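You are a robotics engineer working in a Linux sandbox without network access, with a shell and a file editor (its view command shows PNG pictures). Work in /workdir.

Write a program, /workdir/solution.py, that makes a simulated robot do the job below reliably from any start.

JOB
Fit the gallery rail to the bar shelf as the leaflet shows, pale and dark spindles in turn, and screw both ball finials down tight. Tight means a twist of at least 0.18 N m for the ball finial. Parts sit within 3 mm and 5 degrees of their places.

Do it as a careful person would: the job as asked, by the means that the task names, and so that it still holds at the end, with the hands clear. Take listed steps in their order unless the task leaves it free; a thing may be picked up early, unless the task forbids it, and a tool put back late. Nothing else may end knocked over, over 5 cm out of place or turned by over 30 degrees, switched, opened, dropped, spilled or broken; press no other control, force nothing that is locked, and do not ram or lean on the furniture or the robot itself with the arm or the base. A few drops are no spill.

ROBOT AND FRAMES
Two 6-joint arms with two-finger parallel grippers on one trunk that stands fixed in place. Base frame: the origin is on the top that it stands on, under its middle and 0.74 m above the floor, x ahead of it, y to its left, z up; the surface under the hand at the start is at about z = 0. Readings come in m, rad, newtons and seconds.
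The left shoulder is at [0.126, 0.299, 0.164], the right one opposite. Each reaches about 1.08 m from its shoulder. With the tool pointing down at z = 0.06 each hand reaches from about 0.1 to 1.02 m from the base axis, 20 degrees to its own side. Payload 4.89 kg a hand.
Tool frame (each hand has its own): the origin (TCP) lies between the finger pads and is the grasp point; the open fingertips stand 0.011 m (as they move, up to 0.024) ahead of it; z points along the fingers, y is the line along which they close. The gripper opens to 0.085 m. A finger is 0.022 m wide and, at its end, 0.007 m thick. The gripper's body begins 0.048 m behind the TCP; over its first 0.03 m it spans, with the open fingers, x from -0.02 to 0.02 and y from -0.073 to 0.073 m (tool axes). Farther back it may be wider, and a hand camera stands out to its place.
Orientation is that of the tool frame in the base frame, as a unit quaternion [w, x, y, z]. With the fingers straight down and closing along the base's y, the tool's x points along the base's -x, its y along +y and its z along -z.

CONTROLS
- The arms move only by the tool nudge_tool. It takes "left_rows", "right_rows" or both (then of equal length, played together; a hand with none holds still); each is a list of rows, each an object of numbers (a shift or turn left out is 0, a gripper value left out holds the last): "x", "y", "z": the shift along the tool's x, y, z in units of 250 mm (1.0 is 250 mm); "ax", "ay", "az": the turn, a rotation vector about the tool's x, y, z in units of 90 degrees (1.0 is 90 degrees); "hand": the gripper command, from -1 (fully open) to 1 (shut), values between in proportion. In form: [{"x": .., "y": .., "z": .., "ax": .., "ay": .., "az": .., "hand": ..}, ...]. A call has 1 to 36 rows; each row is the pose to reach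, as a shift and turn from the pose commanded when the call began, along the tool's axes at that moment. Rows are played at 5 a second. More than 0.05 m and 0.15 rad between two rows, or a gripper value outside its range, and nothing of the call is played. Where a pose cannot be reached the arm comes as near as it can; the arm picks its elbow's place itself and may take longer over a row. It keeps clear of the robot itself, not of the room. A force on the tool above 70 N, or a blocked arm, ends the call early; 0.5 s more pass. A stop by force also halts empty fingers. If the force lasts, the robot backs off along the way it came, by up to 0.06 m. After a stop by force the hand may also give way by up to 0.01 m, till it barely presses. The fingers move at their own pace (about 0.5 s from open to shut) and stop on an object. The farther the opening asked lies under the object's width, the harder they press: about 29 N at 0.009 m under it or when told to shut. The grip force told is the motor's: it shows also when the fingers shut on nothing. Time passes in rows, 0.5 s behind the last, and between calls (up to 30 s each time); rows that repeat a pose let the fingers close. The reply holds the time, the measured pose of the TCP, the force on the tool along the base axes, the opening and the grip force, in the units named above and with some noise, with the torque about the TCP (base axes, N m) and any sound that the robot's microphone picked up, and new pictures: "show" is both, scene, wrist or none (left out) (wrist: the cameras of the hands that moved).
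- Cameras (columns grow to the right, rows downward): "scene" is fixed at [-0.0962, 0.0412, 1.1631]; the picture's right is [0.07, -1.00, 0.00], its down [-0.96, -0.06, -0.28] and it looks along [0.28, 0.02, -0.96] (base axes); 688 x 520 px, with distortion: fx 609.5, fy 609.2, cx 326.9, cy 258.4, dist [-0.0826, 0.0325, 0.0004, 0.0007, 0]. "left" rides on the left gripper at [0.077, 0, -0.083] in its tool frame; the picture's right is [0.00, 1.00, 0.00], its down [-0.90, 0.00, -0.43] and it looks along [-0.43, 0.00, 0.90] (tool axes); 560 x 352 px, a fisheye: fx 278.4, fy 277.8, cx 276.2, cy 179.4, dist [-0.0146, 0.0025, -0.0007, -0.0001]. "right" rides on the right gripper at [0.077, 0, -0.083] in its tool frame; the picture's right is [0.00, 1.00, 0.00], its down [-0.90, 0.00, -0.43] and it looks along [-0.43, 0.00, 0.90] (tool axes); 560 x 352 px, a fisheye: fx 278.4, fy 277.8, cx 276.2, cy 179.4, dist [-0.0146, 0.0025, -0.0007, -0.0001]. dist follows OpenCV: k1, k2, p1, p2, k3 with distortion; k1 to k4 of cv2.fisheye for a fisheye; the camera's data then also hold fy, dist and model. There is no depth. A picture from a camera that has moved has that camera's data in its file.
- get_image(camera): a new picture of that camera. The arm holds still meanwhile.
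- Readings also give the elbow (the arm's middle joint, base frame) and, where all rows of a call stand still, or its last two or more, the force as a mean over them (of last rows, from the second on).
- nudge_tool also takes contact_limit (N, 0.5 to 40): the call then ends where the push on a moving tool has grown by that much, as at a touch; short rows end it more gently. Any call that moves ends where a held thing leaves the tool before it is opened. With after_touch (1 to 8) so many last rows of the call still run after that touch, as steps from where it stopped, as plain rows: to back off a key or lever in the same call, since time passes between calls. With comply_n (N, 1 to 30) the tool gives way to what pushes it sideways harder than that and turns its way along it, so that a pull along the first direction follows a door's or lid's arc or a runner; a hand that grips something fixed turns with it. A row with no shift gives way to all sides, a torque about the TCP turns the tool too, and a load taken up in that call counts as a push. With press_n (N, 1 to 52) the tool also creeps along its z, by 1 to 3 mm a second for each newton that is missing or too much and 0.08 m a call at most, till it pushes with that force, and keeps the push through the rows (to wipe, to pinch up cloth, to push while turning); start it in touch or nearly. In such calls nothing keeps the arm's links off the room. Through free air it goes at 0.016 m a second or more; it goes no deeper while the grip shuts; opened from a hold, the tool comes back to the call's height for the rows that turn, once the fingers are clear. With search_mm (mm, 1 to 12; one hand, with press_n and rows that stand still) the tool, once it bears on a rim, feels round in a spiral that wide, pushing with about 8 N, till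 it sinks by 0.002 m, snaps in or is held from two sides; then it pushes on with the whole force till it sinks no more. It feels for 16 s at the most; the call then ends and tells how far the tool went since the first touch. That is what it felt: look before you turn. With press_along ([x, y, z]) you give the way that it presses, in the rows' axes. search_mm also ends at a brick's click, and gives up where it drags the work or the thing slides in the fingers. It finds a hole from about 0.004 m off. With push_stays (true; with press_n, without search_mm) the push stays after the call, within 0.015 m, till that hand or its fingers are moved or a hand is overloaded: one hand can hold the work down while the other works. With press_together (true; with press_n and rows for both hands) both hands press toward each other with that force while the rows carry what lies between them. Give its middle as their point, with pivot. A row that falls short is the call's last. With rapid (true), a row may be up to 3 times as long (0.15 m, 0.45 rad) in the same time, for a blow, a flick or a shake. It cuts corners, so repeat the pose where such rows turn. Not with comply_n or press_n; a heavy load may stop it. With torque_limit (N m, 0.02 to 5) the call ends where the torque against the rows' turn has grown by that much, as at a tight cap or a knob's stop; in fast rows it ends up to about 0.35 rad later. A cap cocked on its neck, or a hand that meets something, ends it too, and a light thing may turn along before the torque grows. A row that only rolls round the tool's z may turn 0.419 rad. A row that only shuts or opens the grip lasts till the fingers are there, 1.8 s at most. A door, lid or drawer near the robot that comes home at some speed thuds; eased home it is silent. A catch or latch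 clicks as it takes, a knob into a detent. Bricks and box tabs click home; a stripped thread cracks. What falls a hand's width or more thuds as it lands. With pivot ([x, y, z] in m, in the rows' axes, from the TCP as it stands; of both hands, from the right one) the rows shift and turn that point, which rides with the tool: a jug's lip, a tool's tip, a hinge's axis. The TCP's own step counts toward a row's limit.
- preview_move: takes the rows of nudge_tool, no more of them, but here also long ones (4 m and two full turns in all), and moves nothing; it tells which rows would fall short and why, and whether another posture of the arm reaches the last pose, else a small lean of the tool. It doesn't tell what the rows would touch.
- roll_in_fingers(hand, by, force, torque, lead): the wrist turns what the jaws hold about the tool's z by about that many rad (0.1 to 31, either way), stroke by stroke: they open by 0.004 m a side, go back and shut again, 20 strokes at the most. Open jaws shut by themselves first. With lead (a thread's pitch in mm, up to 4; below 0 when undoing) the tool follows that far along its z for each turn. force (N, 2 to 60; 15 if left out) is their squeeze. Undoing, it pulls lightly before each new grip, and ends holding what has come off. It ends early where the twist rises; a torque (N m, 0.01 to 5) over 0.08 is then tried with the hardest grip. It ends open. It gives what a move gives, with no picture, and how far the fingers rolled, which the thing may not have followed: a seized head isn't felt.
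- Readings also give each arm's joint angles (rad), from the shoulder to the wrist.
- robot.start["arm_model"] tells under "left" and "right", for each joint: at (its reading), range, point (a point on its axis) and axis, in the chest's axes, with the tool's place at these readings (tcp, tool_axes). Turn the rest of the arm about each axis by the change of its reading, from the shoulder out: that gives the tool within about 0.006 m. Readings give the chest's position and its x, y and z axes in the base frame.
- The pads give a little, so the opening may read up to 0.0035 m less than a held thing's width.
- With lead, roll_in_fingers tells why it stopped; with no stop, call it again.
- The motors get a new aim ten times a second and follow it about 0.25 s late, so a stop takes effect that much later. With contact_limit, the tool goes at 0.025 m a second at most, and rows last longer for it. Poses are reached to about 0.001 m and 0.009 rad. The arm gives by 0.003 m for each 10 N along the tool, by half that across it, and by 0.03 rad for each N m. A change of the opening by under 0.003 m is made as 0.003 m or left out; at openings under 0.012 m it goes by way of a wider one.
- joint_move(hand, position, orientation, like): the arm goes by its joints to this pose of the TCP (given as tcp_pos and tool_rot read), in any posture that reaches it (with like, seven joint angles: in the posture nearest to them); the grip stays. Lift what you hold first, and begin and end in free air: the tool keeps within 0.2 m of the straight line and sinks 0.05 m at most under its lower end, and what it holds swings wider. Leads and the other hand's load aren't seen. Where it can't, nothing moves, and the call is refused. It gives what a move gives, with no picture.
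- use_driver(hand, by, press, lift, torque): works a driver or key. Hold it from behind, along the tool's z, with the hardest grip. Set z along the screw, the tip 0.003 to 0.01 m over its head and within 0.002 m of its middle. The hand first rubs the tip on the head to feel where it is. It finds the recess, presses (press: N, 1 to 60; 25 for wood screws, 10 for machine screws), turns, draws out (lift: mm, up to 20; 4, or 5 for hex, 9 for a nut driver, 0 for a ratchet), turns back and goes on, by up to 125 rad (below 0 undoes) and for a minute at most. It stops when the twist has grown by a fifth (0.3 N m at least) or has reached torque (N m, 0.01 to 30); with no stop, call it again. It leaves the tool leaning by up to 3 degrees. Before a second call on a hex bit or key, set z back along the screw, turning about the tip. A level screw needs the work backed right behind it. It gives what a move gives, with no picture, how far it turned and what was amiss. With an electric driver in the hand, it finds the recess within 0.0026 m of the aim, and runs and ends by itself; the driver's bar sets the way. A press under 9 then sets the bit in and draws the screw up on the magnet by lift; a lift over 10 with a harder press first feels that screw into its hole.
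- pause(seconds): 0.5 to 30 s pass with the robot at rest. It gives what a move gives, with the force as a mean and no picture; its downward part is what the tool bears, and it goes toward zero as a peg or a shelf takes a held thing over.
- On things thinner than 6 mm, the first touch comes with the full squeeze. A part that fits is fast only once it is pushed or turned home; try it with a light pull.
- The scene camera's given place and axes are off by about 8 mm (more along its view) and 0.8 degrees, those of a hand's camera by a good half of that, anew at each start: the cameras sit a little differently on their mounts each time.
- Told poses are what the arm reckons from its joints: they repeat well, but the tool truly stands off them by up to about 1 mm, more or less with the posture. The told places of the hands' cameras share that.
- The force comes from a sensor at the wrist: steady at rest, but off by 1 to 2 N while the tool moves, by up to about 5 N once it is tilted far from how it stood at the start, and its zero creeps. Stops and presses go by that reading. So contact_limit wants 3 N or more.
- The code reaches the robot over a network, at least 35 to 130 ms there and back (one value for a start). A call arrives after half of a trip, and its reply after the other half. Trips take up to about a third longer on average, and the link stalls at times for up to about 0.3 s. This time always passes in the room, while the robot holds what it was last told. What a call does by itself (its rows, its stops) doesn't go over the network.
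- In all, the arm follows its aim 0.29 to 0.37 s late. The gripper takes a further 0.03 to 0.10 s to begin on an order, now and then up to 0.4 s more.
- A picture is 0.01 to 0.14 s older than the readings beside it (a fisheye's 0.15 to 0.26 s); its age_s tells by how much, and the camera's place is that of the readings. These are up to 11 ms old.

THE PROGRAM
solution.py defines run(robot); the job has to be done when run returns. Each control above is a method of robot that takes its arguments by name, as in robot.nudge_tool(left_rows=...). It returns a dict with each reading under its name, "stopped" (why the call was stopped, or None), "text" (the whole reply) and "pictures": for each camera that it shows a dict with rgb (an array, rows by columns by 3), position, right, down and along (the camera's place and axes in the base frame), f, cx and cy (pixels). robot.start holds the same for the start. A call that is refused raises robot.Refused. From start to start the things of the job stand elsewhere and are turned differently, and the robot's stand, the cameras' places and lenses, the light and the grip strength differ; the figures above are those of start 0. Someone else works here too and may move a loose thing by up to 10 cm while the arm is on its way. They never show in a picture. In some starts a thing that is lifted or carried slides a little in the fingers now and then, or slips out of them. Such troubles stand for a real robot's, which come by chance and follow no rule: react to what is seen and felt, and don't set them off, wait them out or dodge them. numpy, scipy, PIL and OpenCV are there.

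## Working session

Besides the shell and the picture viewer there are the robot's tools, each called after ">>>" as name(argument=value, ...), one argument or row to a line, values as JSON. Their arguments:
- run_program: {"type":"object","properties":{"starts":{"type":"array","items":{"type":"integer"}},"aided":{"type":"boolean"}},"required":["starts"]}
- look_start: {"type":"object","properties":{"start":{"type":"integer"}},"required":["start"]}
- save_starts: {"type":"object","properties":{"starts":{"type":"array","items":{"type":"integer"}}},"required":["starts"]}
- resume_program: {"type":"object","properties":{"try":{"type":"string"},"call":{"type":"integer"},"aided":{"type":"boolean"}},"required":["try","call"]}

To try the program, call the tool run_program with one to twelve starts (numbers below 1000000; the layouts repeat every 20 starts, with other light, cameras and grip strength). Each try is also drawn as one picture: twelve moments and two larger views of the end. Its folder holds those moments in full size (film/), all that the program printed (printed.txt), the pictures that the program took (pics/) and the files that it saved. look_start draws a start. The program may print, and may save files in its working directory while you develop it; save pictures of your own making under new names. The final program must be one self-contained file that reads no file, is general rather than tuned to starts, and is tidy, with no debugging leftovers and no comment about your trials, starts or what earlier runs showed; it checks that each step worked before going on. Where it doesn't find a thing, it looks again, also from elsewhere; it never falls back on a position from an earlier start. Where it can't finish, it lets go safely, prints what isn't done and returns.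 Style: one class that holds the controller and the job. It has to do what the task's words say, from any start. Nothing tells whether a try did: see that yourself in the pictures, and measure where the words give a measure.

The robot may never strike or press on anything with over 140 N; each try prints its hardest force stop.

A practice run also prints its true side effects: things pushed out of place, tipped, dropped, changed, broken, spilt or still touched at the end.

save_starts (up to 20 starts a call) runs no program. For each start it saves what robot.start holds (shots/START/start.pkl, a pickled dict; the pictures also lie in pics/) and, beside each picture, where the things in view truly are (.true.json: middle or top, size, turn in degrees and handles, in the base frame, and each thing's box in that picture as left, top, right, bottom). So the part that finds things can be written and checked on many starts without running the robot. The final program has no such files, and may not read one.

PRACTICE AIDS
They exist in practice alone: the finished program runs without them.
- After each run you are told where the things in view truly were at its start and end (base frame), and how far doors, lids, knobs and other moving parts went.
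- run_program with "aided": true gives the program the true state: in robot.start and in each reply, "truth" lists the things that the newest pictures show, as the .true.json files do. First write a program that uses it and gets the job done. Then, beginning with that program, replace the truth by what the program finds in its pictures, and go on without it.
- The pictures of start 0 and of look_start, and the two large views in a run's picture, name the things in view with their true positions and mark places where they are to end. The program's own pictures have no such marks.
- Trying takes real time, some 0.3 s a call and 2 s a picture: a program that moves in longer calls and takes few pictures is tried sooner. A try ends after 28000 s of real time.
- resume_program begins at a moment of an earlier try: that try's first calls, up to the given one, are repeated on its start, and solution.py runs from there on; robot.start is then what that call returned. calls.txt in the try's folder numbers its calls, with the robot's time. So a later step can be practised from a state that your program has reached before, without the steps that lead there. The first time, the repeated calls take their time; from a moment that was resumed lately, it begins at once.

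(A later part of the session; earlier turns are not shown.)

```bash
cd /workdir; cat src/14_parts.py src/40_find.py
```

```text
def materials(rgb, wood):
    """For each material, how likely each pixel is to show it."""
    smooth = cv2.GaussianBlur(rgb, (0, 0), 0.6) + 6
    red, green, blue = np.moveaxis(np.log(smooth / (wood + 6).astype(np.float32)), -1, 0)
    grain = (1.2 / smooth[..., 1]) ** 2
    odds = {'other': np.full_like(green, 1.0)}
    for name, mean, spread, together in COLOURS:
        a, b, c = red - green - mean[0], green - blue - mean[1], green - mean[2]
        aa, bb, ab = spread[0] ** 2 + grain, spread[1] ** 2 + grain, together * spread[0] * spread[1]
        size = aa * bb - ab ** 2
        far = (a * a * bb - 2 * a * b * ab + b * b * aa) / size + (c / spread[2]) ** 2
        odds[name] = odds.get(name, 0) + (1 + far / 8) ** -5.5 / (np.sqrt(size) * spread[2])
    total = sum(odds.values())
    return {name: value / total for name, value in odds.items()}


def part_at(kind, middle, axes):
    return Item(kind=kind, middle=middle, axes=axes)


def upright(axis):
    """Axes for a turned part with this axis."""
    return frame(axis, np.array([0.6, 0.7, 0.1]))


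def tilt_of(axes):
    return np.arccos(np.clip(axes[2, 2], -1, 1))


def inside(kind, middles, axes, eye, sight):
    """How far each line of sight passes inside a part's outline, for rows of its middles and axes."""
    if hasattr(kind, 'half'):
        local = sight @ axes
        moment = np.abs(np.cross(np.einsum('ni,nij->nj', eye - middles, axes)[:, None], local))
        span = np.abs(local) @ np.abs(np.cross(np.eye(3), kind.half))
        return ((span - moment) / np.sqrt(np.maximum(1 - local ** 2, 1e-6))).min(-1)
    to, axes, sight = (np.float32(v) for v in (middles - axes[..., 2] * kind.length / 2 - eye, axes[..., 2], sight))
    cosine, reach = axes @ sight.T, to @ sight.T
    sine = np.sqrt(np.maximum(1 - cosine ** 2, 1e-5))
    along = (reach * cosine - (to * axes).sum(1)[:, None]) / sine
    across = np.sqrt(np.maximum((to ** 2).sum(1)[:, None] - reach ** 2 - along ** 2, 0))
    depth = np.full_like(across, -1)
    for low, high, radius in kind.cylinders.tolist():
        cap = np.abs(cosine) * np.sqrt(np.maximum(radius ** 2 - across ** 2, 0))
        past = np.maximum(low * sine - along, along - high * sine)
        depth = np.maximum(depth, np.minimum(radius - across, cap - past))
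    for height, radius in kind.balls:
        depth = np.maximum(depth, radius - np.hypot(across, along - height * sine))
    return depth


def inside_part(part, eye, sight):
    return inside(part.kind, part.middle[None], part.axes[None], eye, sight)[0]


def lowest(kind, axes):
    """How far a part with these axes reaches below its middle."""
    if hasattr(kind, 'half'):
        return np.abs(axes[..., 2, :]) @ kind.half
    up, level = axes[..., 2, 2], np.hypot(axes[..., 0, 2], axes[..., 1, 2])
    drops = [radius * level - (height - kind.length / 2) * up for *ends, radius in kind.cylinders for height in ends]
    return np.max(drops + [radius - (height - kind.length / 2) * up for height, radius in kind.balls], 0)


def evidence(view, part, margin, step, known, anyhow=False):
    """Lines of sight, this far apart, in and round a part's outline: how much each shows its material, and counts.

    Known parts that hide it, or that are of the same material, say nothing. With anyhow, it may be turned any way.
    """
    to, radius = part.middle - view.eye, part.kind.length * 0.6 + margin
    offsets = level_grid((-radius, radius), (-radius, radius), 0, step).reshape(-1, 3)
    sight = unit(to + offsets[np.linalg.norm(offsets, axis=1) < radius] @ frame(to, view.axes[:, 0]).T)
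    if not anyhow:
        sight = sight[inside_part(part, view.eye, sight) > -margin]
    pixels = project(view, view.eye + sight)
    share, counts = sample(view.shares[part.kind.material], pixels), sample(view.free, pixels) > 0.99
    for other in known:
        hides = other.kind is not SHELF and np.linalg.norm(other.middle - view.eye) < np.linalg.norm(to)
        mute = (hides & (share < 0.5)) | ((other.kind.material == part.kind.material) & (share > 0.3))
        if np.any(mute):
            counts &= ~(mute & (inside_part(other, view.eye, sight) > -0.0012))
    return Item(eye=view.eye, sight=sight[counts], share=share[counts], step=step)


def soft(depth, blur):
    return 0.5 + 0.5 * np.tanh(depth / blur)


def settle(part, samples, blurs, free=(1,) * 6):
    """Moves a part till its outline covers what the pictures show of its material.

    Free tells which of the shifts along its axes and the turns about them may change.
    """
    kind, middle, axes = part.kind, part.middle, part.axes
    levers = np.array([0.012, 0.19, 0.19]) if kind is RAIL else np.full(3, kind.length / 2)
    probes = np.vstack([np.zeros(6), np.diag(free)]) * 1e-4
    swings = turn(probes[:, 3:] / levers)
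    for blur in blurs:
        normal, pull = np.eye(6) * 0.5, np.zeros(6)
        for seen in samples:
            cover = soft(inside(kind, middle + probes[:, :3] @ axes.T, axes @ swings, seen.eye, seen.sight), blur)
            slopes = (cover[1:] - cover[0]) * 1e4 * seen.step
            normal += slopes @ slopes.T
            pull += slopes @ (seen.share - cover[0]) * seen.step * 1000
        step = np.clip(np.linalg.solve(normal, pull), -3, 3) / 1000
        middle, axes = middle + axes @ step[:3], axes @ turn(step[3:] / levers)
    return part_at(kind, middle, axes)


def gain(parts, samples, blur):
    """How well each of these poses of a part explains the pictures: the area of its material covered, less the rest."""
    middles, axes = np.array([part.middle for part in parts]), np.array([part.axes for part in parts])
    return sum(soft(inside(parts[0].kind, middles, axes, seen.eye, seen.sight), blur) @ (2 * seen.share - 1)
               * seen.step ** 2 for seen in samples)


def match(part, samples):
    """The share of a part's outline that its material fills, less what spills over: 1 at best."""
    filled = room = 0
    for seen in samples:
        depth = inside_part(part, seen.eye, seen.sight)
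        filled += seen.share[depth > 0.001].sum() - seen.share[(depth < -0.0015) & (depth > -0.005)].sum()
        room += np.sum(depth > 0.001)
    return filled / (room + 100)


def standing(kind, near):
    """Guesses for a turned part that stands close by a point."""
    span = (-0.3 * kind.length, 0.31 * kind.length)
    feet = np.vstack([level_grid(span, span, height, kind.length / 10).reshape(-1, 3) for height in (0, 0.01)])
    return [part_at(kind, near * [1, 1, 0] + foot + kind.length / 2 * Z, np.eye(3)) for foot in feet]


def any_way_round(kind, near):
    """Guesses for a turned part at a point, pointing all ways."""
    guesses = []
    for tilt, count in ((0, 1), (30, 6), (60, 9), (90, 16), (120, 9), (150, 6), (180, 1)):
        for yaw, slide in product(np.arange(count) * 2 * np.pi / count, (-0.25, 0, 0.25)):
            axes = upright(heading(yaw) * np.sin(tilt * DEG) + Z * np.cos(tilt * DEG))
            middle = near + slide * kind.length * axes[:, 2]
            guesses.append(part_at(kind, np.append(middle[:2], max(middle[2], lowest(kind, axes))), axes))
    return guesses


def fit_part(guesses, views, known):
    """The pose of a part that best explains the pictures, from the best few of some guesses, with its match."""
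    kind = guesses[0].kind
    centre = part_at(kind, np.mean([guess.middle for guess in guesses], 0), guesses[0].axes)
    step = np.clip(kind.length / 28, 0.0012, 0.003)
    coarse = [evidence(view, centre, 0.02, step, known, kind is not RAIL) for view in views]
    tried = []
    for i in np.argsort(-gain(guesses, coarse, 0.002)):
        if len(tried) < 5 and all(guesses[i].axes[:, 2] @ other.axes[:, 2] < 0.85 for other in tried):
            tried.append(guesses[i])
    tried = [settle(part, coarse, [0.003] * 4 + [0.0015] * 4) for part in tried]
    if kind is not RAIL and kind is not POST:
        tried += [settle(part_at(kind, part.middle, part.axes * [1, -1, -1]), coarse, [0.0015] * 4) for part in tried]
    best = tried[np.argmax(gain(tried, coarse, 0.001))]
    fine = [evidence(view, best, 0.008, 0.0015 if kind is RAIL else 0.0008, known) for view in views]
    best = settle(best, fine, [0.001] * 4 + [0.0006] * 4)
    best = squared_up(best, fine)
    best.match = match(best, fine)
    return best


def squared_up(part, samples):
    """A part that nearly stands upright does so exactly, and a rail that nearly lies on a face lies flat on it."""
    kind, axes = part.kind, part.axes
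    if kind is RAIL:
        roll = np.arctan2(axes[2, 1], axes[2, 2])
        quarters = np.round(roll / (np.pi / 2))
        if abs(roll - quarters * np.pi / 2) < 10 * DEG:
            axes = axes @ turn((quarters * np.pi / 2 - roll) * X)
        axes = axes @ turn(-np.pi * (quarters // 2) * X)
        return settle(part_at(kind, part.middle, axes), samples, [0.0006] * 3, (1, 1, 1, 0, 1, 1))
    if axes[2, 2] < (0 if kind is POST else -1 if kind is FINIAL else -0.8):
        axes = axes * [1, -1, -1]
    if tilt_of(axes) < (18 if kind is FINIAL else 8) * DEG:
        axes = np.eye(3)
    return settle(part_at(kind, part.middle, axes), samples, [0.0006] * 3, (1, 1, 1, 0, 0, 0))


def best_patch(level, grid, template, yaws):
    """Where a map on a level grid best shows a pattern, given as weights over (along, across): (score, place, axes)."""
    step = grid[1, 0, 0] - grid[0, 0, 0]
    span = (-step * (0.23 // step), 0.23)
    offsets = level_grid(span, span, 0, step)
    best = (-np.inf,)
    for yaw in yaws:
        axes = turn(yaw * Z)
        weights = np.float32(template(offsets @ axes[:, 0], offsets @ axes[:, 1]))
        weights /= np.where(weights > 0, weights[weights > 0].sum(), -weights[weights < 0].sum())
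        score = cv2.filter2D(np.float32(level), -1, weights, borderType=cv2.BORDER_CONSTANT)
        if score.max() > best[0]:
            best = (score.max(), grid.reshape(-1, 3)[score.argmax()], axes)
    return best


def outlined(half, border=0.012):
    """The pattern of a rectangle against its surroundings."""
    def template(along, across):
        out = np.maximum(np.abs(along) - half[0], np.abs(across) - half[1])
        return (out < 0) * 2.0 - (out < border)
    return template


def solid_of(part):
    if hasattr(part.kind, 'half'):
        return box(part.middle, part.axes, 2 * part.kind.half)
    radius = max([*part.kind.cylinders[:, 2], *(radius for _, radius in part.kind.balls)])
    end = part.axes[:, 2] * (part.kind.length / 2 - radius * 0.7)
    return rod(part.middle - end, part.middle + end, radius)


def balls_of(part):
    """A part as rows of (x, y, z, radius)."""
    solid = solid_of(part)
    long = np.argmax(solid.half)
    radius = solid.radius + np.sort(solid.half)[1]
    stops = np.linspace(-1, 1, int(solid.half[long] / 0.007) + 2) * solid.half[long]
    return np.column_stack([solid.centre + stops[:, None] * solid.axes[:, long], np.full(len(stops), radius)])


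def spins_of(part):
    """All the ways to give the axes of a part as it lies."""
    if hasattr(part.kind, 'half'):
        return [part_at(part.kind, part.middle, part.axes * [k, k, 1]) for k in (1, -1)]
    axes = frame(part.axes[:, 2], Z + 1e-3 * X)
    return [part_at(part.kind, part.middle, spun) for spun in axes @ turn(np.arange(0, 360, 15)[:, None] * DEG * Z)]


def tool_for(part, hold):
    """The tool's pose with a part in this pose, where hold is the part's pose in the tool frame."""
    axes = part.axes @ hold.axes.T
    return part.middle - axes @ hold.middle, axes


def carried(hold, place, axes):
    return part_at(hold.kind, place + axes @ hold.middle, axes @ hold.axes)


def hold_of(part, place, axes):
    return part_at(part.kind, (part.middle - place) @ axes, axes.T @ part.axes)


def pinched(part, lean, shallow=0.0):
    """How to hold a part with the tool leaning so from its z: deep in the fingers, but with them off its ground."""
    kind = part.kind
    axes = (turn(lean * Y) * [-1, 1, -1]).T
    down = -(part.axes @ axes.T)[2]
    corner = 0.011 * np.clip(down[0] / 0.3, -1, 1)
    drop = kind.depth * down[2] + 0.011 * abs(down[0]) + (kind.width / 2 + 0.012) * abs(down[1])
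    room = lowest(kind, part.axes) + kind.grip * part.axes[2, 2] - 0.0025
    outward = np.clip((drop - room) / (kind.depth * down[2] + corner * down[0]), shallow, 0.8)
    pad = np.array([outward * corner, 0, finger_reach(kind.width) - kind.depth * (1 - outward)])
    return part_at(kind, pad - kind.grip * axes[:, 2], axes)


def graspable(part):
    """A part as it is to be gripped: a rail that stands on its narrow side is gripped across its thickness."""
    if part.kind is RAIL and abs(part.axes[2, 1]) > abs(part.axes[2, 2]):
        return part_at(RAIL_ON_EDGE, part.middle, part.axes @ turn(-np.sign(part.axes[2, 1]) * np.pi / 2 * X))
    return part


def resting(kind, spot, how):
    """Poses in which a part can be left at a spot: 1 ready to be fitted, 2 lying, 3 leaning so far that it sinks down."""
    if hasattr(kind, 'half'):
        rolls = () if how > 1 else (0,) if kind is RAIL else (-48, 48)
        turns = [frame(Z, Y) @ turn(roll * DEG * X) for roll in rolls]
    elif how == 1:
        turns = [np.eye(3)] * (kind in (POST, FINIAL))
    else:
        tilt = (55 if how == 3 else 81 if kind is FINIAL else 90) * DEG
        turns = [turn(yaw * DEG * Z) @ turn(tilt * Y) for yaw in (90, 270, 135, 225, 45, 315, 180, 0)]
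    return [part_at(kind, np.append(spot[:2], lowest(kind, axes)), axes) for axes in turns]


def slant_cost(axes):
    """What it costs that the tool slants from pointing straight down."""
    slant = np.pi - tilt_of(axes)
    return 0.5 * slant * (1 + slant)

    # ------------------------------------------------------------ finding the parts

    @staticmethod
    def agreed(views, material, grid, known=(), blur=0.0):
        """How much the views together show a material at these points, and how many of them see each point."""
        total, count = np.zeros((2,) + grid.shape[:-1])
        for view in views:
            pixels, share = project(view, grid), view.shares[material]
            if blur:
                share = cv2.GaussianBlur(share, (0, 0), blur * view.focus[0] / view.eye[2])
            seen = sample(view.free, pixels) > 0.99
            for part in known:
                if part.kind.material == material:
                    seen[seen] = inside_part(part, view.eye, unit(grid[seen] - view.eye)) < -0.002
            total, count = total + sample(share, pixels) * seen, count + seen
        return total / np.maximum(count, 1), count

    def detect_turned(self, kind, views, centre, radius, count):
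        """Adds up to so many turned parts of a kind, within a square round a point, to the loose parts; tells if any."""
        grid = np.stack([level_grid((-radius, radius), (-radius, radius), z, 0.004)
                         for z in (0.01, 0.022, 0.035, 0.048, 0.06)]) + centre * [1, 1, 0]
        share, seen = self.agreed(views, kind.material, grid, self.known(), 0.003)
        score = share * seen / (seen + 0.3) * (seen >= 2)
        level, score = score.argmax(0), cv2.GaussianBlur(score.max(0), (0, 0), 1)
        peaks = np.argwhere((score > 0.4) & (score == cv2.dilate(score, np.ones((7, 7)))))
        peaks = [grid[level[i, j], i, j] for i, j in sorted(peaks, key=lambda at: -score[tuple(at)])]
        solids = [self.leaflet] + self.mast + list(self.bases.values())
        tries, wanted = count + 8, count
        for near in peaks:
            taken = solids + [solid_of(part) for part in self.known() if part.kind is kind]
            if count and tries and all(distance_to(solid, near) > 0.006 for solid in taken):
                tries -= 1
                count -= self.take_in(self.fit_turned(kind, near, views))
        return count < wanted

    def detect_rail(self, views, centre, radius):
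        best = []
        for z in (0.02, 0.045, 0.115):
            grid = level_grid((-radius - 0.15, radius + 0.15), (-radius - 0.15, radius + 0.15), z, 0.004) + centre * [1, 1, 0]
            wood = self.agreed(views, 'wood', grid, self.known())[0]
            best.append(best_patch(wood, grid, outlined(RAIL.half), np.arange(0, 180, 2.5) * DEG))
        score, place, axes = max(best, key=lambda patch: patch[0])
        if score > 0.25:
            guesses = [part_at(RAIL, place + up * Z, axes @ turn(roll * DEG * X))
                       for roll in (-45, 0, 45, 90) for up in (-0.012, -0.006, 0, 0.008)]
            self.take_in(fit_part(guesses, views, self.known()))

    def fit_turned(self, kind, near, views):
        fits = [fit_part(guesses(kind, near), views, self.known()) for guesses in (standing, any_way_round)]
        return max(fits, key=lambda part: part.match * self.rests(part))

    def rests(self, part):
        """Whether a part is at a height at which something could bear it."""
        bottom = part.middle[2] - lowest(part.kind, part.axes)
        over_shelf = distance_to(solid_of(self.shelf_body()), part.middle * [1, 1, 0]) < 0.01
        return -0.006 < bottom < (0.028 if not over_shelf else 0.13 if part.kind is RAIL else 0.045)

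    def take_in(self, part):
        """Accepts a fitted part as a loose one, if it matches the pictures and rests on something."""
        good = part.match > 0.5 and self.rests(part)
        self.note('  found' if good else '  rejected', self.describe(part))
        if good:
            self.loose.append(part)
        return good

    def missing(self, kind):
        return (sum(seat.kind is kind and not seat.filled for seat in self.seats)
                - sum(part.kind is kind for part in self.loose + [self.load[hand] for hand in SIDE if self.load[hand]]))

    def survey(self, hand, centre, radius, eyes):
        """Pictures a stretch of the bench and finds afresh what lies in it."""
        centre = np.append(centre, 0.02)
        views = [view for eye in eyes for view in self.look(hand, centre, np.array(eye), [X, -X])]
        if len(views) < 2:
            return
        self.loose = [part for part in self.loose if np.abs(part.middle - centre)[:2].max() > radius - 0.03]
        if self.missing(RAIL):
            self.detect_rail(views, centre, radius)
        for kind in (PALE, POST, FINIAL, DARK):
            # Each part that is found makes those behind it easier to tell apart.
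            while self.missing(kind) and self.detect_turned(kind, views, centre, radius, self.missing(kind)):
                continue
        self.map_clutter(views, centre, radius)

    def find_leaflet(self, hand):
        """The leaflet stands like a roof on the bench: its front board leans back from where the paper begins."""
        def front_edge(along, back):
            paper = (np.abs(along) < 0.21) & (back > 0) & (back < 0.03)
            return 2.0 * paper - ((np.abs(along) < 0.228) & (np.abs(back) < 0.03))

        grid = level_grid((0.3, 0.65), (-0.7, 0.1), 0, 0.004)
        for eye in ([0.3, -0.18, 0.42], [0.33, -0.08, 0.45]):
            views = self.look(hand, np.array([0.43, -0.27, 0]), np.array(eye), [X, -X])
            score, place, axes = best_patch(self.agreed(views, 'grey', grid)[0], grid, front_edge,
                                            np.arange(-120, -59, 1.5) * DEG)
            self.note('leaflet', score, place, turn_of(axes)[2] / DEG)
            if score > 0.4:
                leaning = axes @ turn(-LEAFLET_LEAN * X)
                self.leaflet = box(place + leaning @ [0, 0.08, 0.143], leaning, [0.44, 0.172, 0.3])
                return

    def map_clutter(self, views, centre, radius):
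        """Notes points on the low things that the fingers should keep off: boards, rests and the duster."""
        points = [self.clutter.data[np.abs(self.clutter.data - centre)[:, :2].max(1) > radius]]
        for material, z in (('grey', 0.006), ('cloth', 0.006), ('cloth', 0.014), ('cloth', 0.022), ('cloth', 0.03)):
            grid = level_grid((-radius, radius), (-radius, radius), z, 0.004) + centre * [1, 1, 0]
            share = self.agreed(views, material, grid)[0]
            points.append(grid[cv2.morphologyEx(np.uint8(share > 0.7), cv2.MORPH_OPEN, np.ones((3, 3))) > 0])
        self.clutter = cKDTree(np.vstack(points))

    def find(self, kind):
        """The loose parts of a kind; the bench is searched, stretch by stretch, if none is known."""
        for _ in range(len(STRETCHES) + 1):
            parts = [part for part in self.loose if part.kind is kind]
            if parts:
                return parts
            self.survey(*STRETCHES[self.stretch])
            self.stretch = (self.stretch + 1) % len(STRETCHES)
        raise Setback(f'no loose {kind.name} was found')

    def inspect(self, hand, part):
        """Measures a loose part from close by, as it lies now."""
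        kind = part.kind
        views = self.look_round(hand, part.middle, 0.22 if kind is RAIL else 0.15, 3, part)
        self.loose.remove(part)
        if len(views) > 1:
            fresh = fit_part([part], views, self.known())
            if kind is not RAIL and (fresh.match < 0.6 or tilt_of(fresh.axes) > 0):
                fresh = max(fresh, self.fit_turned(kind, part.middle, views), key=lambda fit: fit.match)
            if self.take_in(fresh):
                self.map_clutter(views, fresh.middle, 0.07)
                return fresh
        self.look_near(hand, part)
        raise Setback(f'the {kind.name} was not where it had been')

    def look_near(self, hand, part):
        """Surveys the place where a part was last seen."""
        x, y = part.middle[:2]
        self.survey(hand, (x, y), 0.18, [(x, y, 0.33), (x + 0.1, y + 0.1 * SIDE[hand], 0.3), (x - 0.06, y + 0.12 * SIDE[hand], 0.3)])
```

```bash
cd /workdir; cat src/20_class.py
```

```text
class GalleryRailFitter:

    def __init__(self, robot):
        self.robot = robot
        self.state = dict(robot.start)
        self.random = np.random.default_rng(0)
        self.aim = {hand: self.pose(hand) for hand in SIDE}
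        self.opening = dict.fromkeys(SIDE, FULL_OPENING)
        self.load = dict.fromkeys(SIDE)
        self.shoulder, self.told_mount = {}, {}
        for hand in SIDE:
            self.shoulder[hand] = np.add(self.state['chest position'], self.state['arm_model'][hand]['point'][0])
            eye, axes = self.told_camera(self.state['pictures'][hand])
            place, tool = self.pose(hand)
            self.told_mount[hand] = (tool.T @ (eye - place), tool.T @ axes)
        self.mount = dict(self.told_mount)
        self.wood, self.shelf, self.shelf_level = {}, None, {}
        self.seats = [Item(kind=kind, along=along, up=up, filled=False, done=False, proud=0, tries=0)
                      for kind, along, up in STEPS]
        self.loose, self.clutter, self.blocked = [], cKDTree(np.zeros((0, 3))), []
        self.hand, self.stretch, self.set_aside = 'left', 0, None
        self.set_up_room()

    # ------------------------------------------------------------ readings

    def call(self, control, **arguments):
        reply = getattr(self.robot, control)(**arguments)
        self.state.update(reply)
        return reply

    def pose(self, hand):
        w, x, y, z = self.state[hand + '_tool_rot']
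        return np.array(self.state[hand + '_tcp_pos']), Rotation.from_quat([x, y, z, w]).as_matrix()

    def joints(self, hand):
        return np.delete(self.state[hand + '_joint angles'], 2)

    def force(self, hand):
        return np.array(self.state[hand + '_contact_force'])

    def width(self, hand):
        return self.state[hand + '_gripper_width']

    # ------------------------------------------------------------ the arms' shape

    def chain(self, hand, joints):
        """Joint places, link directions and the tool's pose, for one posture or for rows of them."""
        s, q = SIDE[hand], np.asarray(joints)[..., None]
        ahead = np.cos(q[..., 0, :]) * X - s * np.sin(q[..., 0, :]) * Y
        inward = -s * np.cross(Z, ahead)
        upper, fore, drop = (np.sin(t) * ahead + np.cos(t) * Z for t in
                             (q[..., 1, :], q[..., 1, :] + q[..., 2, :], q[..., 1, :] + q[..., 2, :] - q[..., 3, :]))
        link = -s * np.cross(inward, drop)
        elbow = self.shoulder[hand] + UPPER_ARM * upper
        wrist = elbow + FOREARM * fore
        centre = wrist + WRIST_SHIFT * inward + WRIST_LINK * link
        z = inward * np.cos(q[..., 4, :]) - drop * np.sin(q[..., 4, :])
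        x = s * np.cross(z, link) * np.sin(q[..., 5, :]) - link * np.cos(q[..., 5, :])
        return Item(inward=inward, link=link, elbow=elbow, wrist=wrist, centre=centre,
                    place=centre + TOOL_LENGTH * z, axes=np.stack([x, np.cross(z, x), z], -1))

    def postures(self, hand, places, axes):
        """The elbow-up joint angles for rows of tool poses, and which of these can be reached."""
        s, z = SIDE[hand], axes[..., 2]
        d = places - TOOL_LENGTH * z - self.shoulder[hand]
        span = np.hypot(d[..., 0], d[..., 1])
        bearing = np.arctan2(d[..., 1], d[..., 0]) + s * np.arcsin(np.minimum(WRIST_SHIFT / span, 1))
        ahead = np.cos(bearing)[..., None] * X + np.sin(bearing)[..., None] * Y
        pitch = np.arctan2(-(z * ahead).sum(-1), -z[..., 2])
        link = np.cos(pitch)[..., None] * ahead - np.sin(pitch)[..., None] * Z
        out, up = ((d - WRIST_LINK * link) * ahead).sum(-1), (d - WRIST_LINK * link)[..., 2]
        cosine = np.clip((out ** 2 + up ** 2 - UPPER_ARM ** 2 - FOREARM ** 2) / (2 * UPPER_ARM * FOREARM), -1, 1)
        elbow = np.arccos(cosine)
        lift = np.arctan2(out, up) - np.arctan2(FOREARM * np.sin(elbow), UPPER_ARM + FOREARM * cosine)
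        q = np.stack([-s * bearing, lift, elbow, lift + elbow - pitch, np.arccos(-s * np.cross(ahead, z)[..., 2]),
                      s * np.arctan2(-(link * axes[..., 1]).sum(-1), -(link * axes[..., 0]).sum(-1))], -1)
        return q, np.all((q > JOINT_LOW) & (q < JOINT_HIGH), -1) & (span > WRIST_SHIFT + 0.03)

    def arm_rods(self, hand, c):
        """The links as (start, end, radius): shoulder, upper arm, elbow, forearm and the wrist's three."""
        top, i, z = self.shoulder[hand], c.inward, c.axes[..., 2]
        return [(top + 0.038 * i, top + 0.158 * i, 0.06), (top + 0.138 * i, c.elbow + 0.138 * i, 0.052),
                (c.elbow + 0.02 * i, c.elbow + 0.15 * i, 0.058), (c.elbow + 0.007 * i, c.wrist + 0.007 * i, 0.04),
                (c.wrist - 0.013 * i, c.wrist + 0.127 * i, 0.042),
                (c.centre - 0.12 * c.link, c.centre, 0.042), (c.centre - 0.02 * z, c.centre + 0.07 * z, 0.042)]

    def arm_solids(self, hand, posture):
        c = self.chain(hand, posture)
        camera = hand_balls(FULL_OPENING)[1][0, :3]
        return ([rod(*link) for link in self.arm_rods(hand, c)]
                + [rod(c.centre, c.place - 0.04 * c.axes[:, 2], 0.075), rod(c.centre, c.place + c.axes @ camera, 0.035)])

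    # ------------------------------------------------------------ finding a way

    def set_up_room(self):
        """The bounds that the arms keep to, the robot's own parts, and room for what is not yet seen."""
        self.bounds = [box([1.17, 0, 0], np.eye(3), [1, 3, 3]), box([0, 1.11, 0], np.eye(3), [3, 1, 3]),
                       box([0, -1.07, 0], np.eye(3), [3, 1, 3])]
        self.bases = {hand: rod(top * [1, 1, 0], top, 0.068) for hand, top in self.shoulder.items()}
        self.mast = [box([0, 0, 0.05], np.eye(3), [0.14, 0.11, 0.1]), rod([0, 0, 0.1], [-0.15, 0, 0.8], 0.03),
                     rod([-0.15, -0.05, 0.85], [-0.15, 0.05, 0.85], 0.09)]
        self.idle = {hand: self.arm_solids(hand, PARKED) for hand in SIDE}
        self.leaflet = box([0.59, -0.3, 0.135], np.eye(3), [0.42, 0.56, 0.27])
        self.unseen = [box([0.3, 0.1, 0.06], np.eye(3), [0.4, 1.0, 0.12])]

    def known(self, but=None):
        """The shelf, the parts fitted to it and the loose parts."""
        if self.shelf is None:
            return []
        fitted = [self.seated(seat) for seat in self.seats if seat.filled and seat is not but]
        return [self.shelf_body()] + fitted + [part for part in self.loose if part is not but]

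    def obstacles(self, but=None):
        solids = [self.leaflet] + self.unseen + [solid_of(part) for part in self.known(but)]
        for along in (-STUD_AT, STUD_AT) if self.shelf else ():
            if getattr(but, 'along', None) != along:
                top = self.on_shelf(self.shelf, along, 0, STUD_TOP - SHELF_TOP - STUD_RADIUS)
                solids.append(rod(top * [1, 1, 0], top, STUD_RADIUS))
        return solids

    def clearance(self, hand, postures, opening=None, but=None, moving=False):
        """For each posture, the room left beyond the safety margins.

        On the move, the hand and its load keep wider of things, take nothing between the open fingers, and stay above
        all that may lie about on the bench.
        """
        c = self.chain(hand, np.atleast_2d(postures))
        opening = self.opening[hand] if opening is None else opening
        fingers, body = hand_balls(opening)
        local = np.vstack([fingers, body + [0, 0, 0, 0.003]])
        if moving:
            jaws = [(0, side * opening / 4, finger_reach(0) - 0.01, 0.011) for side in (-1, 0, 1)]
            local = np.vstack([local, balls_of(self.load[hand]) if self.load[hand] else jaws]) + [0, 0, 0, 0.008]
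        points, radii = [c.place[:, None] + local[:, :3] @ c.axes.transpose(0, 2, 1)], [local[:, 3]]
        links = self.arm_rods(hand, c)
        for (a, b, radius), count in zip(links, (5, 9, 4, 11, 5, 4, 3)):
            points.append(a[:, None] + (b - a)[:, None] * np.linspace(0, 1, count)[:, None])
            radii.append(np.full(count, radius + 0.005))
        tool, tool_radii = points[0][:, len(fingers):], radii[0][len(fingers):]
        points, radii = np.concatenate(points, 1), np.concatenate(radii)
        room = (points[..., 2] - radii).min(1) - 0.04 * moving
        room = np.minimum(room + 0.01 * (room > 0), 0.018)
        own = self.mast + [self.bases[OTHER[hand]]] + self.idle[OTHER[hand]]
        low, high = (points - radii[:, None]).min(1), (points + radii[:, None]).max(1)
        for solid, margin in [(s, 0) for s in self.bounds + self.obstacles(but)] + [(s, 0.012) for s in own]:
            size = np.abs(solid.axes) @ solid.half + solid.radius + 0.03
            near = np.all((low < solid.centre + size) & (high > solid.centre - size), 1) & (room > -0.03)
            if near.any():
                room[near] = np.minimum(room[near], (distance_to(solid, points[near]) - radii).min(1) - margin)
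        room = np.minimum(room, (distance_to(self.bases[hand], tool) - tool_radii).min(1) - 0.015)
        for a, b, radius in links[:5]:
            along = (b - a)[:, None]
            t = np.clip(((tool - a[:, None]) * along).sum(-1) / (along ** 2).sum(-1), 0, 1)
            gap = np.linalg.norm(tool - a[:, None] - t[..., None] * along, axis=-1) - tool_radii - radius
            room = np.minimum(room, gap.min(1) - 0.017)
        return room

    def route(self, hand, start, goal):
        """A clear way between two postures, as a dense list of postures: straight if it can be, else by detours."""
        def leg(a, b):
            return np.linspace(a, b, int(np.abs((b - a) * JOINT_COST).max() / 0.04) + 2)

        def room(postures):
            return self.clearance(hand, postures, moving=True)

        def clear(a, b):
            # The margin may be short at the two ends, as long as it grows on the way.
            way = leg(a, b)
            need = np.min([np.minimum(margin + 0.0125 * (np.abs((way - end) * JOINT_COST).max(1) - 0.12), 0)
                           for end, margin in zip((start, goal), ends)], 0)
            return all(np.all(room(way[::stride]) >= need[::stride]) for stride in (5, 1))

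        def steps_from(posture):
            """A few postures to go on to: the hand straight up, and some turns of the joints that don't lower it."""
            c = self.chain(hand, posture)
            raised, reached = self.postures(hand, c.place + np.outer((0.06, 0.14), Z), np.array([c.axes] * 2))
            near = posture + self.random.normal(0, 0.45, (40, 6)) / JOINT_COST
            near = near[np.all((near > JOINT_LOW) & (near < JOINT_HIGH), 1)]
            steps = np.vstack([raised[reached], near[self.chain(hand, near).place[:, 2] > min(c.place[2], 0.2)]])
            return [step for step in steps[room(steps) > 0][:4] if clear(posture, step)] if len(steps) else []

        ends = room([start, goal])
        ways, tried = ([[start]], [[goal]]), set()
        for _ in range(40):
            pairs = [(i, j) for i, j in product(*(range(len(side)) for side in ways)) if (i, j) not in tried]
            plans = {(i, j): np.array(ways[0][i] + ways[1][j][::-1]) for i, j in pairs}
            for i, j in sorted(pairs, key=lambda pair: np.abs(np.diff(plans[pair], axis=0) * JOINT_COST).max(1).sum())[:12]:
                tried.add((i, j))
                if clear(ways[0][i][-1], ways[1][j][-1]):
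                    return np.vstack([leg(a, b) for a, b in zip(plans[i, j], plans[i, j][1:])])
            for side in ways:
                way = side[self.random.integers(len(side))]
                side += [way + [step] for step in steps_from(way[-1])]
        return None

    def effort(self, hand, posture):
        return np.abs((posture - self.joints(hand)) * JOINT_COST).max(-1)

    # ------------------------------------------------------------ moving

    def play(self, hand, poses, opening=None, **options):
        """Plays tool poses as rows. Returns why the robot stopped, or None."""
        if opening is not None:
            self.opening[hand] = opening
        for first in range(0, len(poses), 36):
            place, axes = self.aim[hand]
            rows = []
            for to_place, to_axes in poses[first:first + 36]:
                values = (*(axes.T @ (to_place - place) / 0.25), *(turn_of(axes.T @ to_axes) / (np.pi / 2)))
                rows.append(dict(zip(('x', 'y', 'z', 'ax', 'ay', 'az'), map(float, values))))
                if opening is not None:
                    rows[-1]['hand'] = float(1 - 2 * opening / FULL_OPENING)
            stopped = self.call('nudge_tool', **{hand + '_rows': rows}, **options)['stopped']
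            self.aim[hand] = (to_place, to_axes)
            if stopped or 'press_n' in options or self.is_off(hand, to_place, to_axes):
                self.aim[hand] = self.pose(hand)
            if stopped:
                return stopped
        return None

    def is_off(self, hand, place, axes, shift=0.003, angle=0.02):
        at, tool = self.pose(hand)
        return np.linalg.norm(at - place) > shift or np.linalg.norm(turn_of(tool.T @ axes)) > angle

    def straight(self, hand, place, axes=None, step=0.03, start=None):
        """Poses on a straight line from the present aim."""
        from_place, from_axes = start or self.aim[hand]
        spin = np.zeros(3) if axes is None else turn_of(from_axes.T @ axes)
        count = int(max(np.linalg.norm(place - from_place) / step, np.linalg.norm(spin) / 0.12)) + 1
        return [(from_place + (place - from_place) * t, from_axes @ turn(spin * t))
                for t in np.linspace(0, 1, count + 1)[1:]]

    def slide(self, hand, place, axes=None, step=0.03, **options):
        return self.play(hand, self.straight(hand, place, axes, step), **options)

    def shift(self, hand, shifts, **options):
        """Plays shifts, along the base's axes, from the pose that was last commanded."""
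        place, axes = self.aim[hand]
        return self.play(hand, [(place + shift, axes) for shift in shifts], **options)

    def travel(self, hand, posture, settle=0, opening=None):
        """Goes to a posture by a clear way, with the other arm parked. Tells whether it got there."""
        if posture is not PARKED:
            self.park(OTHER[hand])
            self.hand = hand
        if opening is not None:
            self.opening[hand] = max(opening, self.opening[hand])
        way = self.route(hand, self.joints(hand), posture)
        if way is None:
            return False
        c = self.chain(hand, way)
        poses, last = [], 0
        for i in range(1, len(way)):
            far = (np.linalg.norm(c.place[i] - c.place[last]) > 0.042 or np.abs(way[i] - way[last]).max() > 0.2
                   or np.linalg.norm(turn_of(c.axes[last].T @ c.axes[i])) > 0.135)
            if far:
                last = i - 1
                poses.append((c.place[last], c.axes[last]))
        poses += [(c.place[-1], c.axes[-1])] * (1 + settle)
        stopped = self.play(hand, poses, opening)
        if stopped:
            raise Setback(f'the {hand} arm was stopped on its way: {stopped}')
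        return not self.is_off(hand, *poses[-1], 0.006, 0.04)

    def grip(self, hand, opening):
        self.play(hand, [self.aim[hand]], opening)

    def park(self, hand):
        if np.abs(self.joints(hand) - PARKED).max() > 0.1 and not self.travel(hand, PARKED):
            raise Setback(f'the {hand} arm could not be parked')

    def raise_arms(self):
        """Lifts both hands from wherever they start and draws each to its own side."""
        for hand in sorted(SIDE, key=lambda h: SIDE[h] * self.pose(h)[0][1], reverse=True):
            place, axes = self.pose(hand)
            above = np.array([place[0], min(place[1], 0.5), 0.4])
            self.play(hand, self.straight(hand, above)
                      + self.straight(hand, np.array([0.4, 0.27 * SIDE[hand], 0.45]), None, 0.04, (above, axes)))
        self.idle['left'] = self.arm_solids('left', self.joints('left'))
        self.park('right')
        self.idle['left'] = self.arm_solids('left', PARKED)

    # ------------------------------------------------------------ cameras

    @staticmethod
    def told_camera(picture):
        axes = np.column_stack([picture[name] for name in ('right', 'down', 'along')])
        return np.array(picture['position']), Rotation.from_matrix(axes).as_matrix()

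    def shoot(self, hand):
        return self.view_of(hand, self.call('get_image', camera=hand)['pictures'][hand], self.width(hand))

    def view_of(self, hand, picture, opening):
        """A picture with its camera's data, the tool's pose and the pixels that the fingers leave free."""
        eye, axes = self.told_camera(picture)
        tool = axes @ self.told_mount[hand][1].T
        view = Item(hand=hand, place=eye - tool @ self.told_mount[hand][0], tool=tool,
                    rgb=picture['rgb'].astype(np.float32), dist=np.array(picture['dist']),
                    focus=np.array([picture['f'], picture['fy']]), middle=np.array([picture['cx'], picture['cy']]))
        self.mount_view(view)
        free = np.zeros(view.rgb.shape[:2], np.uint8)
        cv2.circle(free, view.middle.astype(int), int(1.02 * view.focus[0]), 1, -1)
        fingers, body = hand_balls(opening)
        for ball in np.vstack([fingers, body[2:-3]]):
            centre = view.place + tool @ ball[:3]
            size = view.focus[0] * (ball[3] + 0.003) / np.linalg.norm(centre - view.eye)
            cv2.circle(free, project(view, centre).astype(int), int(size) + 1, 0, -1)
        view.free = free.astype(np.float32)
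        if hand in self.wood:
            view.shares = materials(view.rgb, self.wood[hand])
        return view

    def mount_view(self, view, mount=None):
        offset, axes = mount or self.mount[view.hand]
        view.eye, view.axes = view.place + view.tool @ offset, view.tool @ axes
        return view

    def viewpoints(self, hand, target, eyes, downs):
        """The eyes, of these, from which the camera can picture the target, and the postures that go with them."""
        offset, mount = self.mount[hand]
        eyes, downs = map(np.array, zip(*product(eyes, downs)))
        axes = frame(target - eyes, np.cross(downs, target - eyes)) @ turn(-0.17 * X) @ mount.T
        postures, good = self.postures(hand, eyes - axes @ offset, axes)
        good[good] = self.clearance(hand, postures[good], self.looking_opening(hand), moving=True) > 0.002
        return eyes[good], postures[good]

    def looking_opening(self, hand):
        return None if self.load[hand] else FULL_OPENING

    def picture_from(self, hand, postures):
        for posture in postures[:4]:
            if self.travel(hand, posture, 2, self.looking_opening(hand)):
                return [self.shoot(hand)]
        return []

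    def look(self, hand, target, eye, downs):
        """A list of one picture of the target, from this place or the nearest that the camera can get to."""
        eyes = [eye + up * Z + aside * heading(a) for up in (0, 0.04, 0.09) for aside, a in
                [(0, 0)] + list(product((0.04, 0.09), np.arange(4) * np.pi / 2))]
        eyes, postures = self.viewpoints(hand, target, eyes, downs)
        order = np.argsort(np.linalg.norm(eyes - eye, axis=1) + 0.01 * self.effort(hand, postures))
        return self.picture_from(hand, postures[order])

    def look_round(self, hand, target, distance, count, but=None):
        """Pictures of a target from directions well apart, in which nothing stands before it."""
        around = [heading(a * DEG) for a in range(0, 360, 30)]
        eyes = [target + distance * far * (np.cos(lean) * Z + np.sin(lean) * out)
                for far, lean in ((1, 0.35), (1, 0.7), (1.4, 0.6)) for out in around]
        solids = self.obstacles(but)[1:] + self.mast + list(self.bases.values())
        solids = [solid for solid in solids if distance_to(solid, target) > 0]
        eyes, postures = self.viewpoints(hand, target, eyes, around)
        lines = target + unit(eyes - target)[:, None] * np.arange(0.02, 0.1, 0.01)[:, None]
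        gaps = np.min([distance_to(solid, lines).min(1) for solid in solids], 0)
        merit = 40 * np.minimum(gaps, 0.014) - np.linalg.norm(eyes - target, axis=1) / distance * 0.6
        views = []
        for _ in range(count):
            apart = np.min([np.arccos(np.clip(unit(eyes - target) @ unit(view.eye - target), -1, 1)) for view in views]
                           + [1 - 0.3 * unit(eyes - target)[:, 2] ** 2 * (not views)], 0)
            views += self.picture_from(hand, postures[np.argsort(0.12 * self.effort(hand, postures) - apart - merit)])
        return views
```

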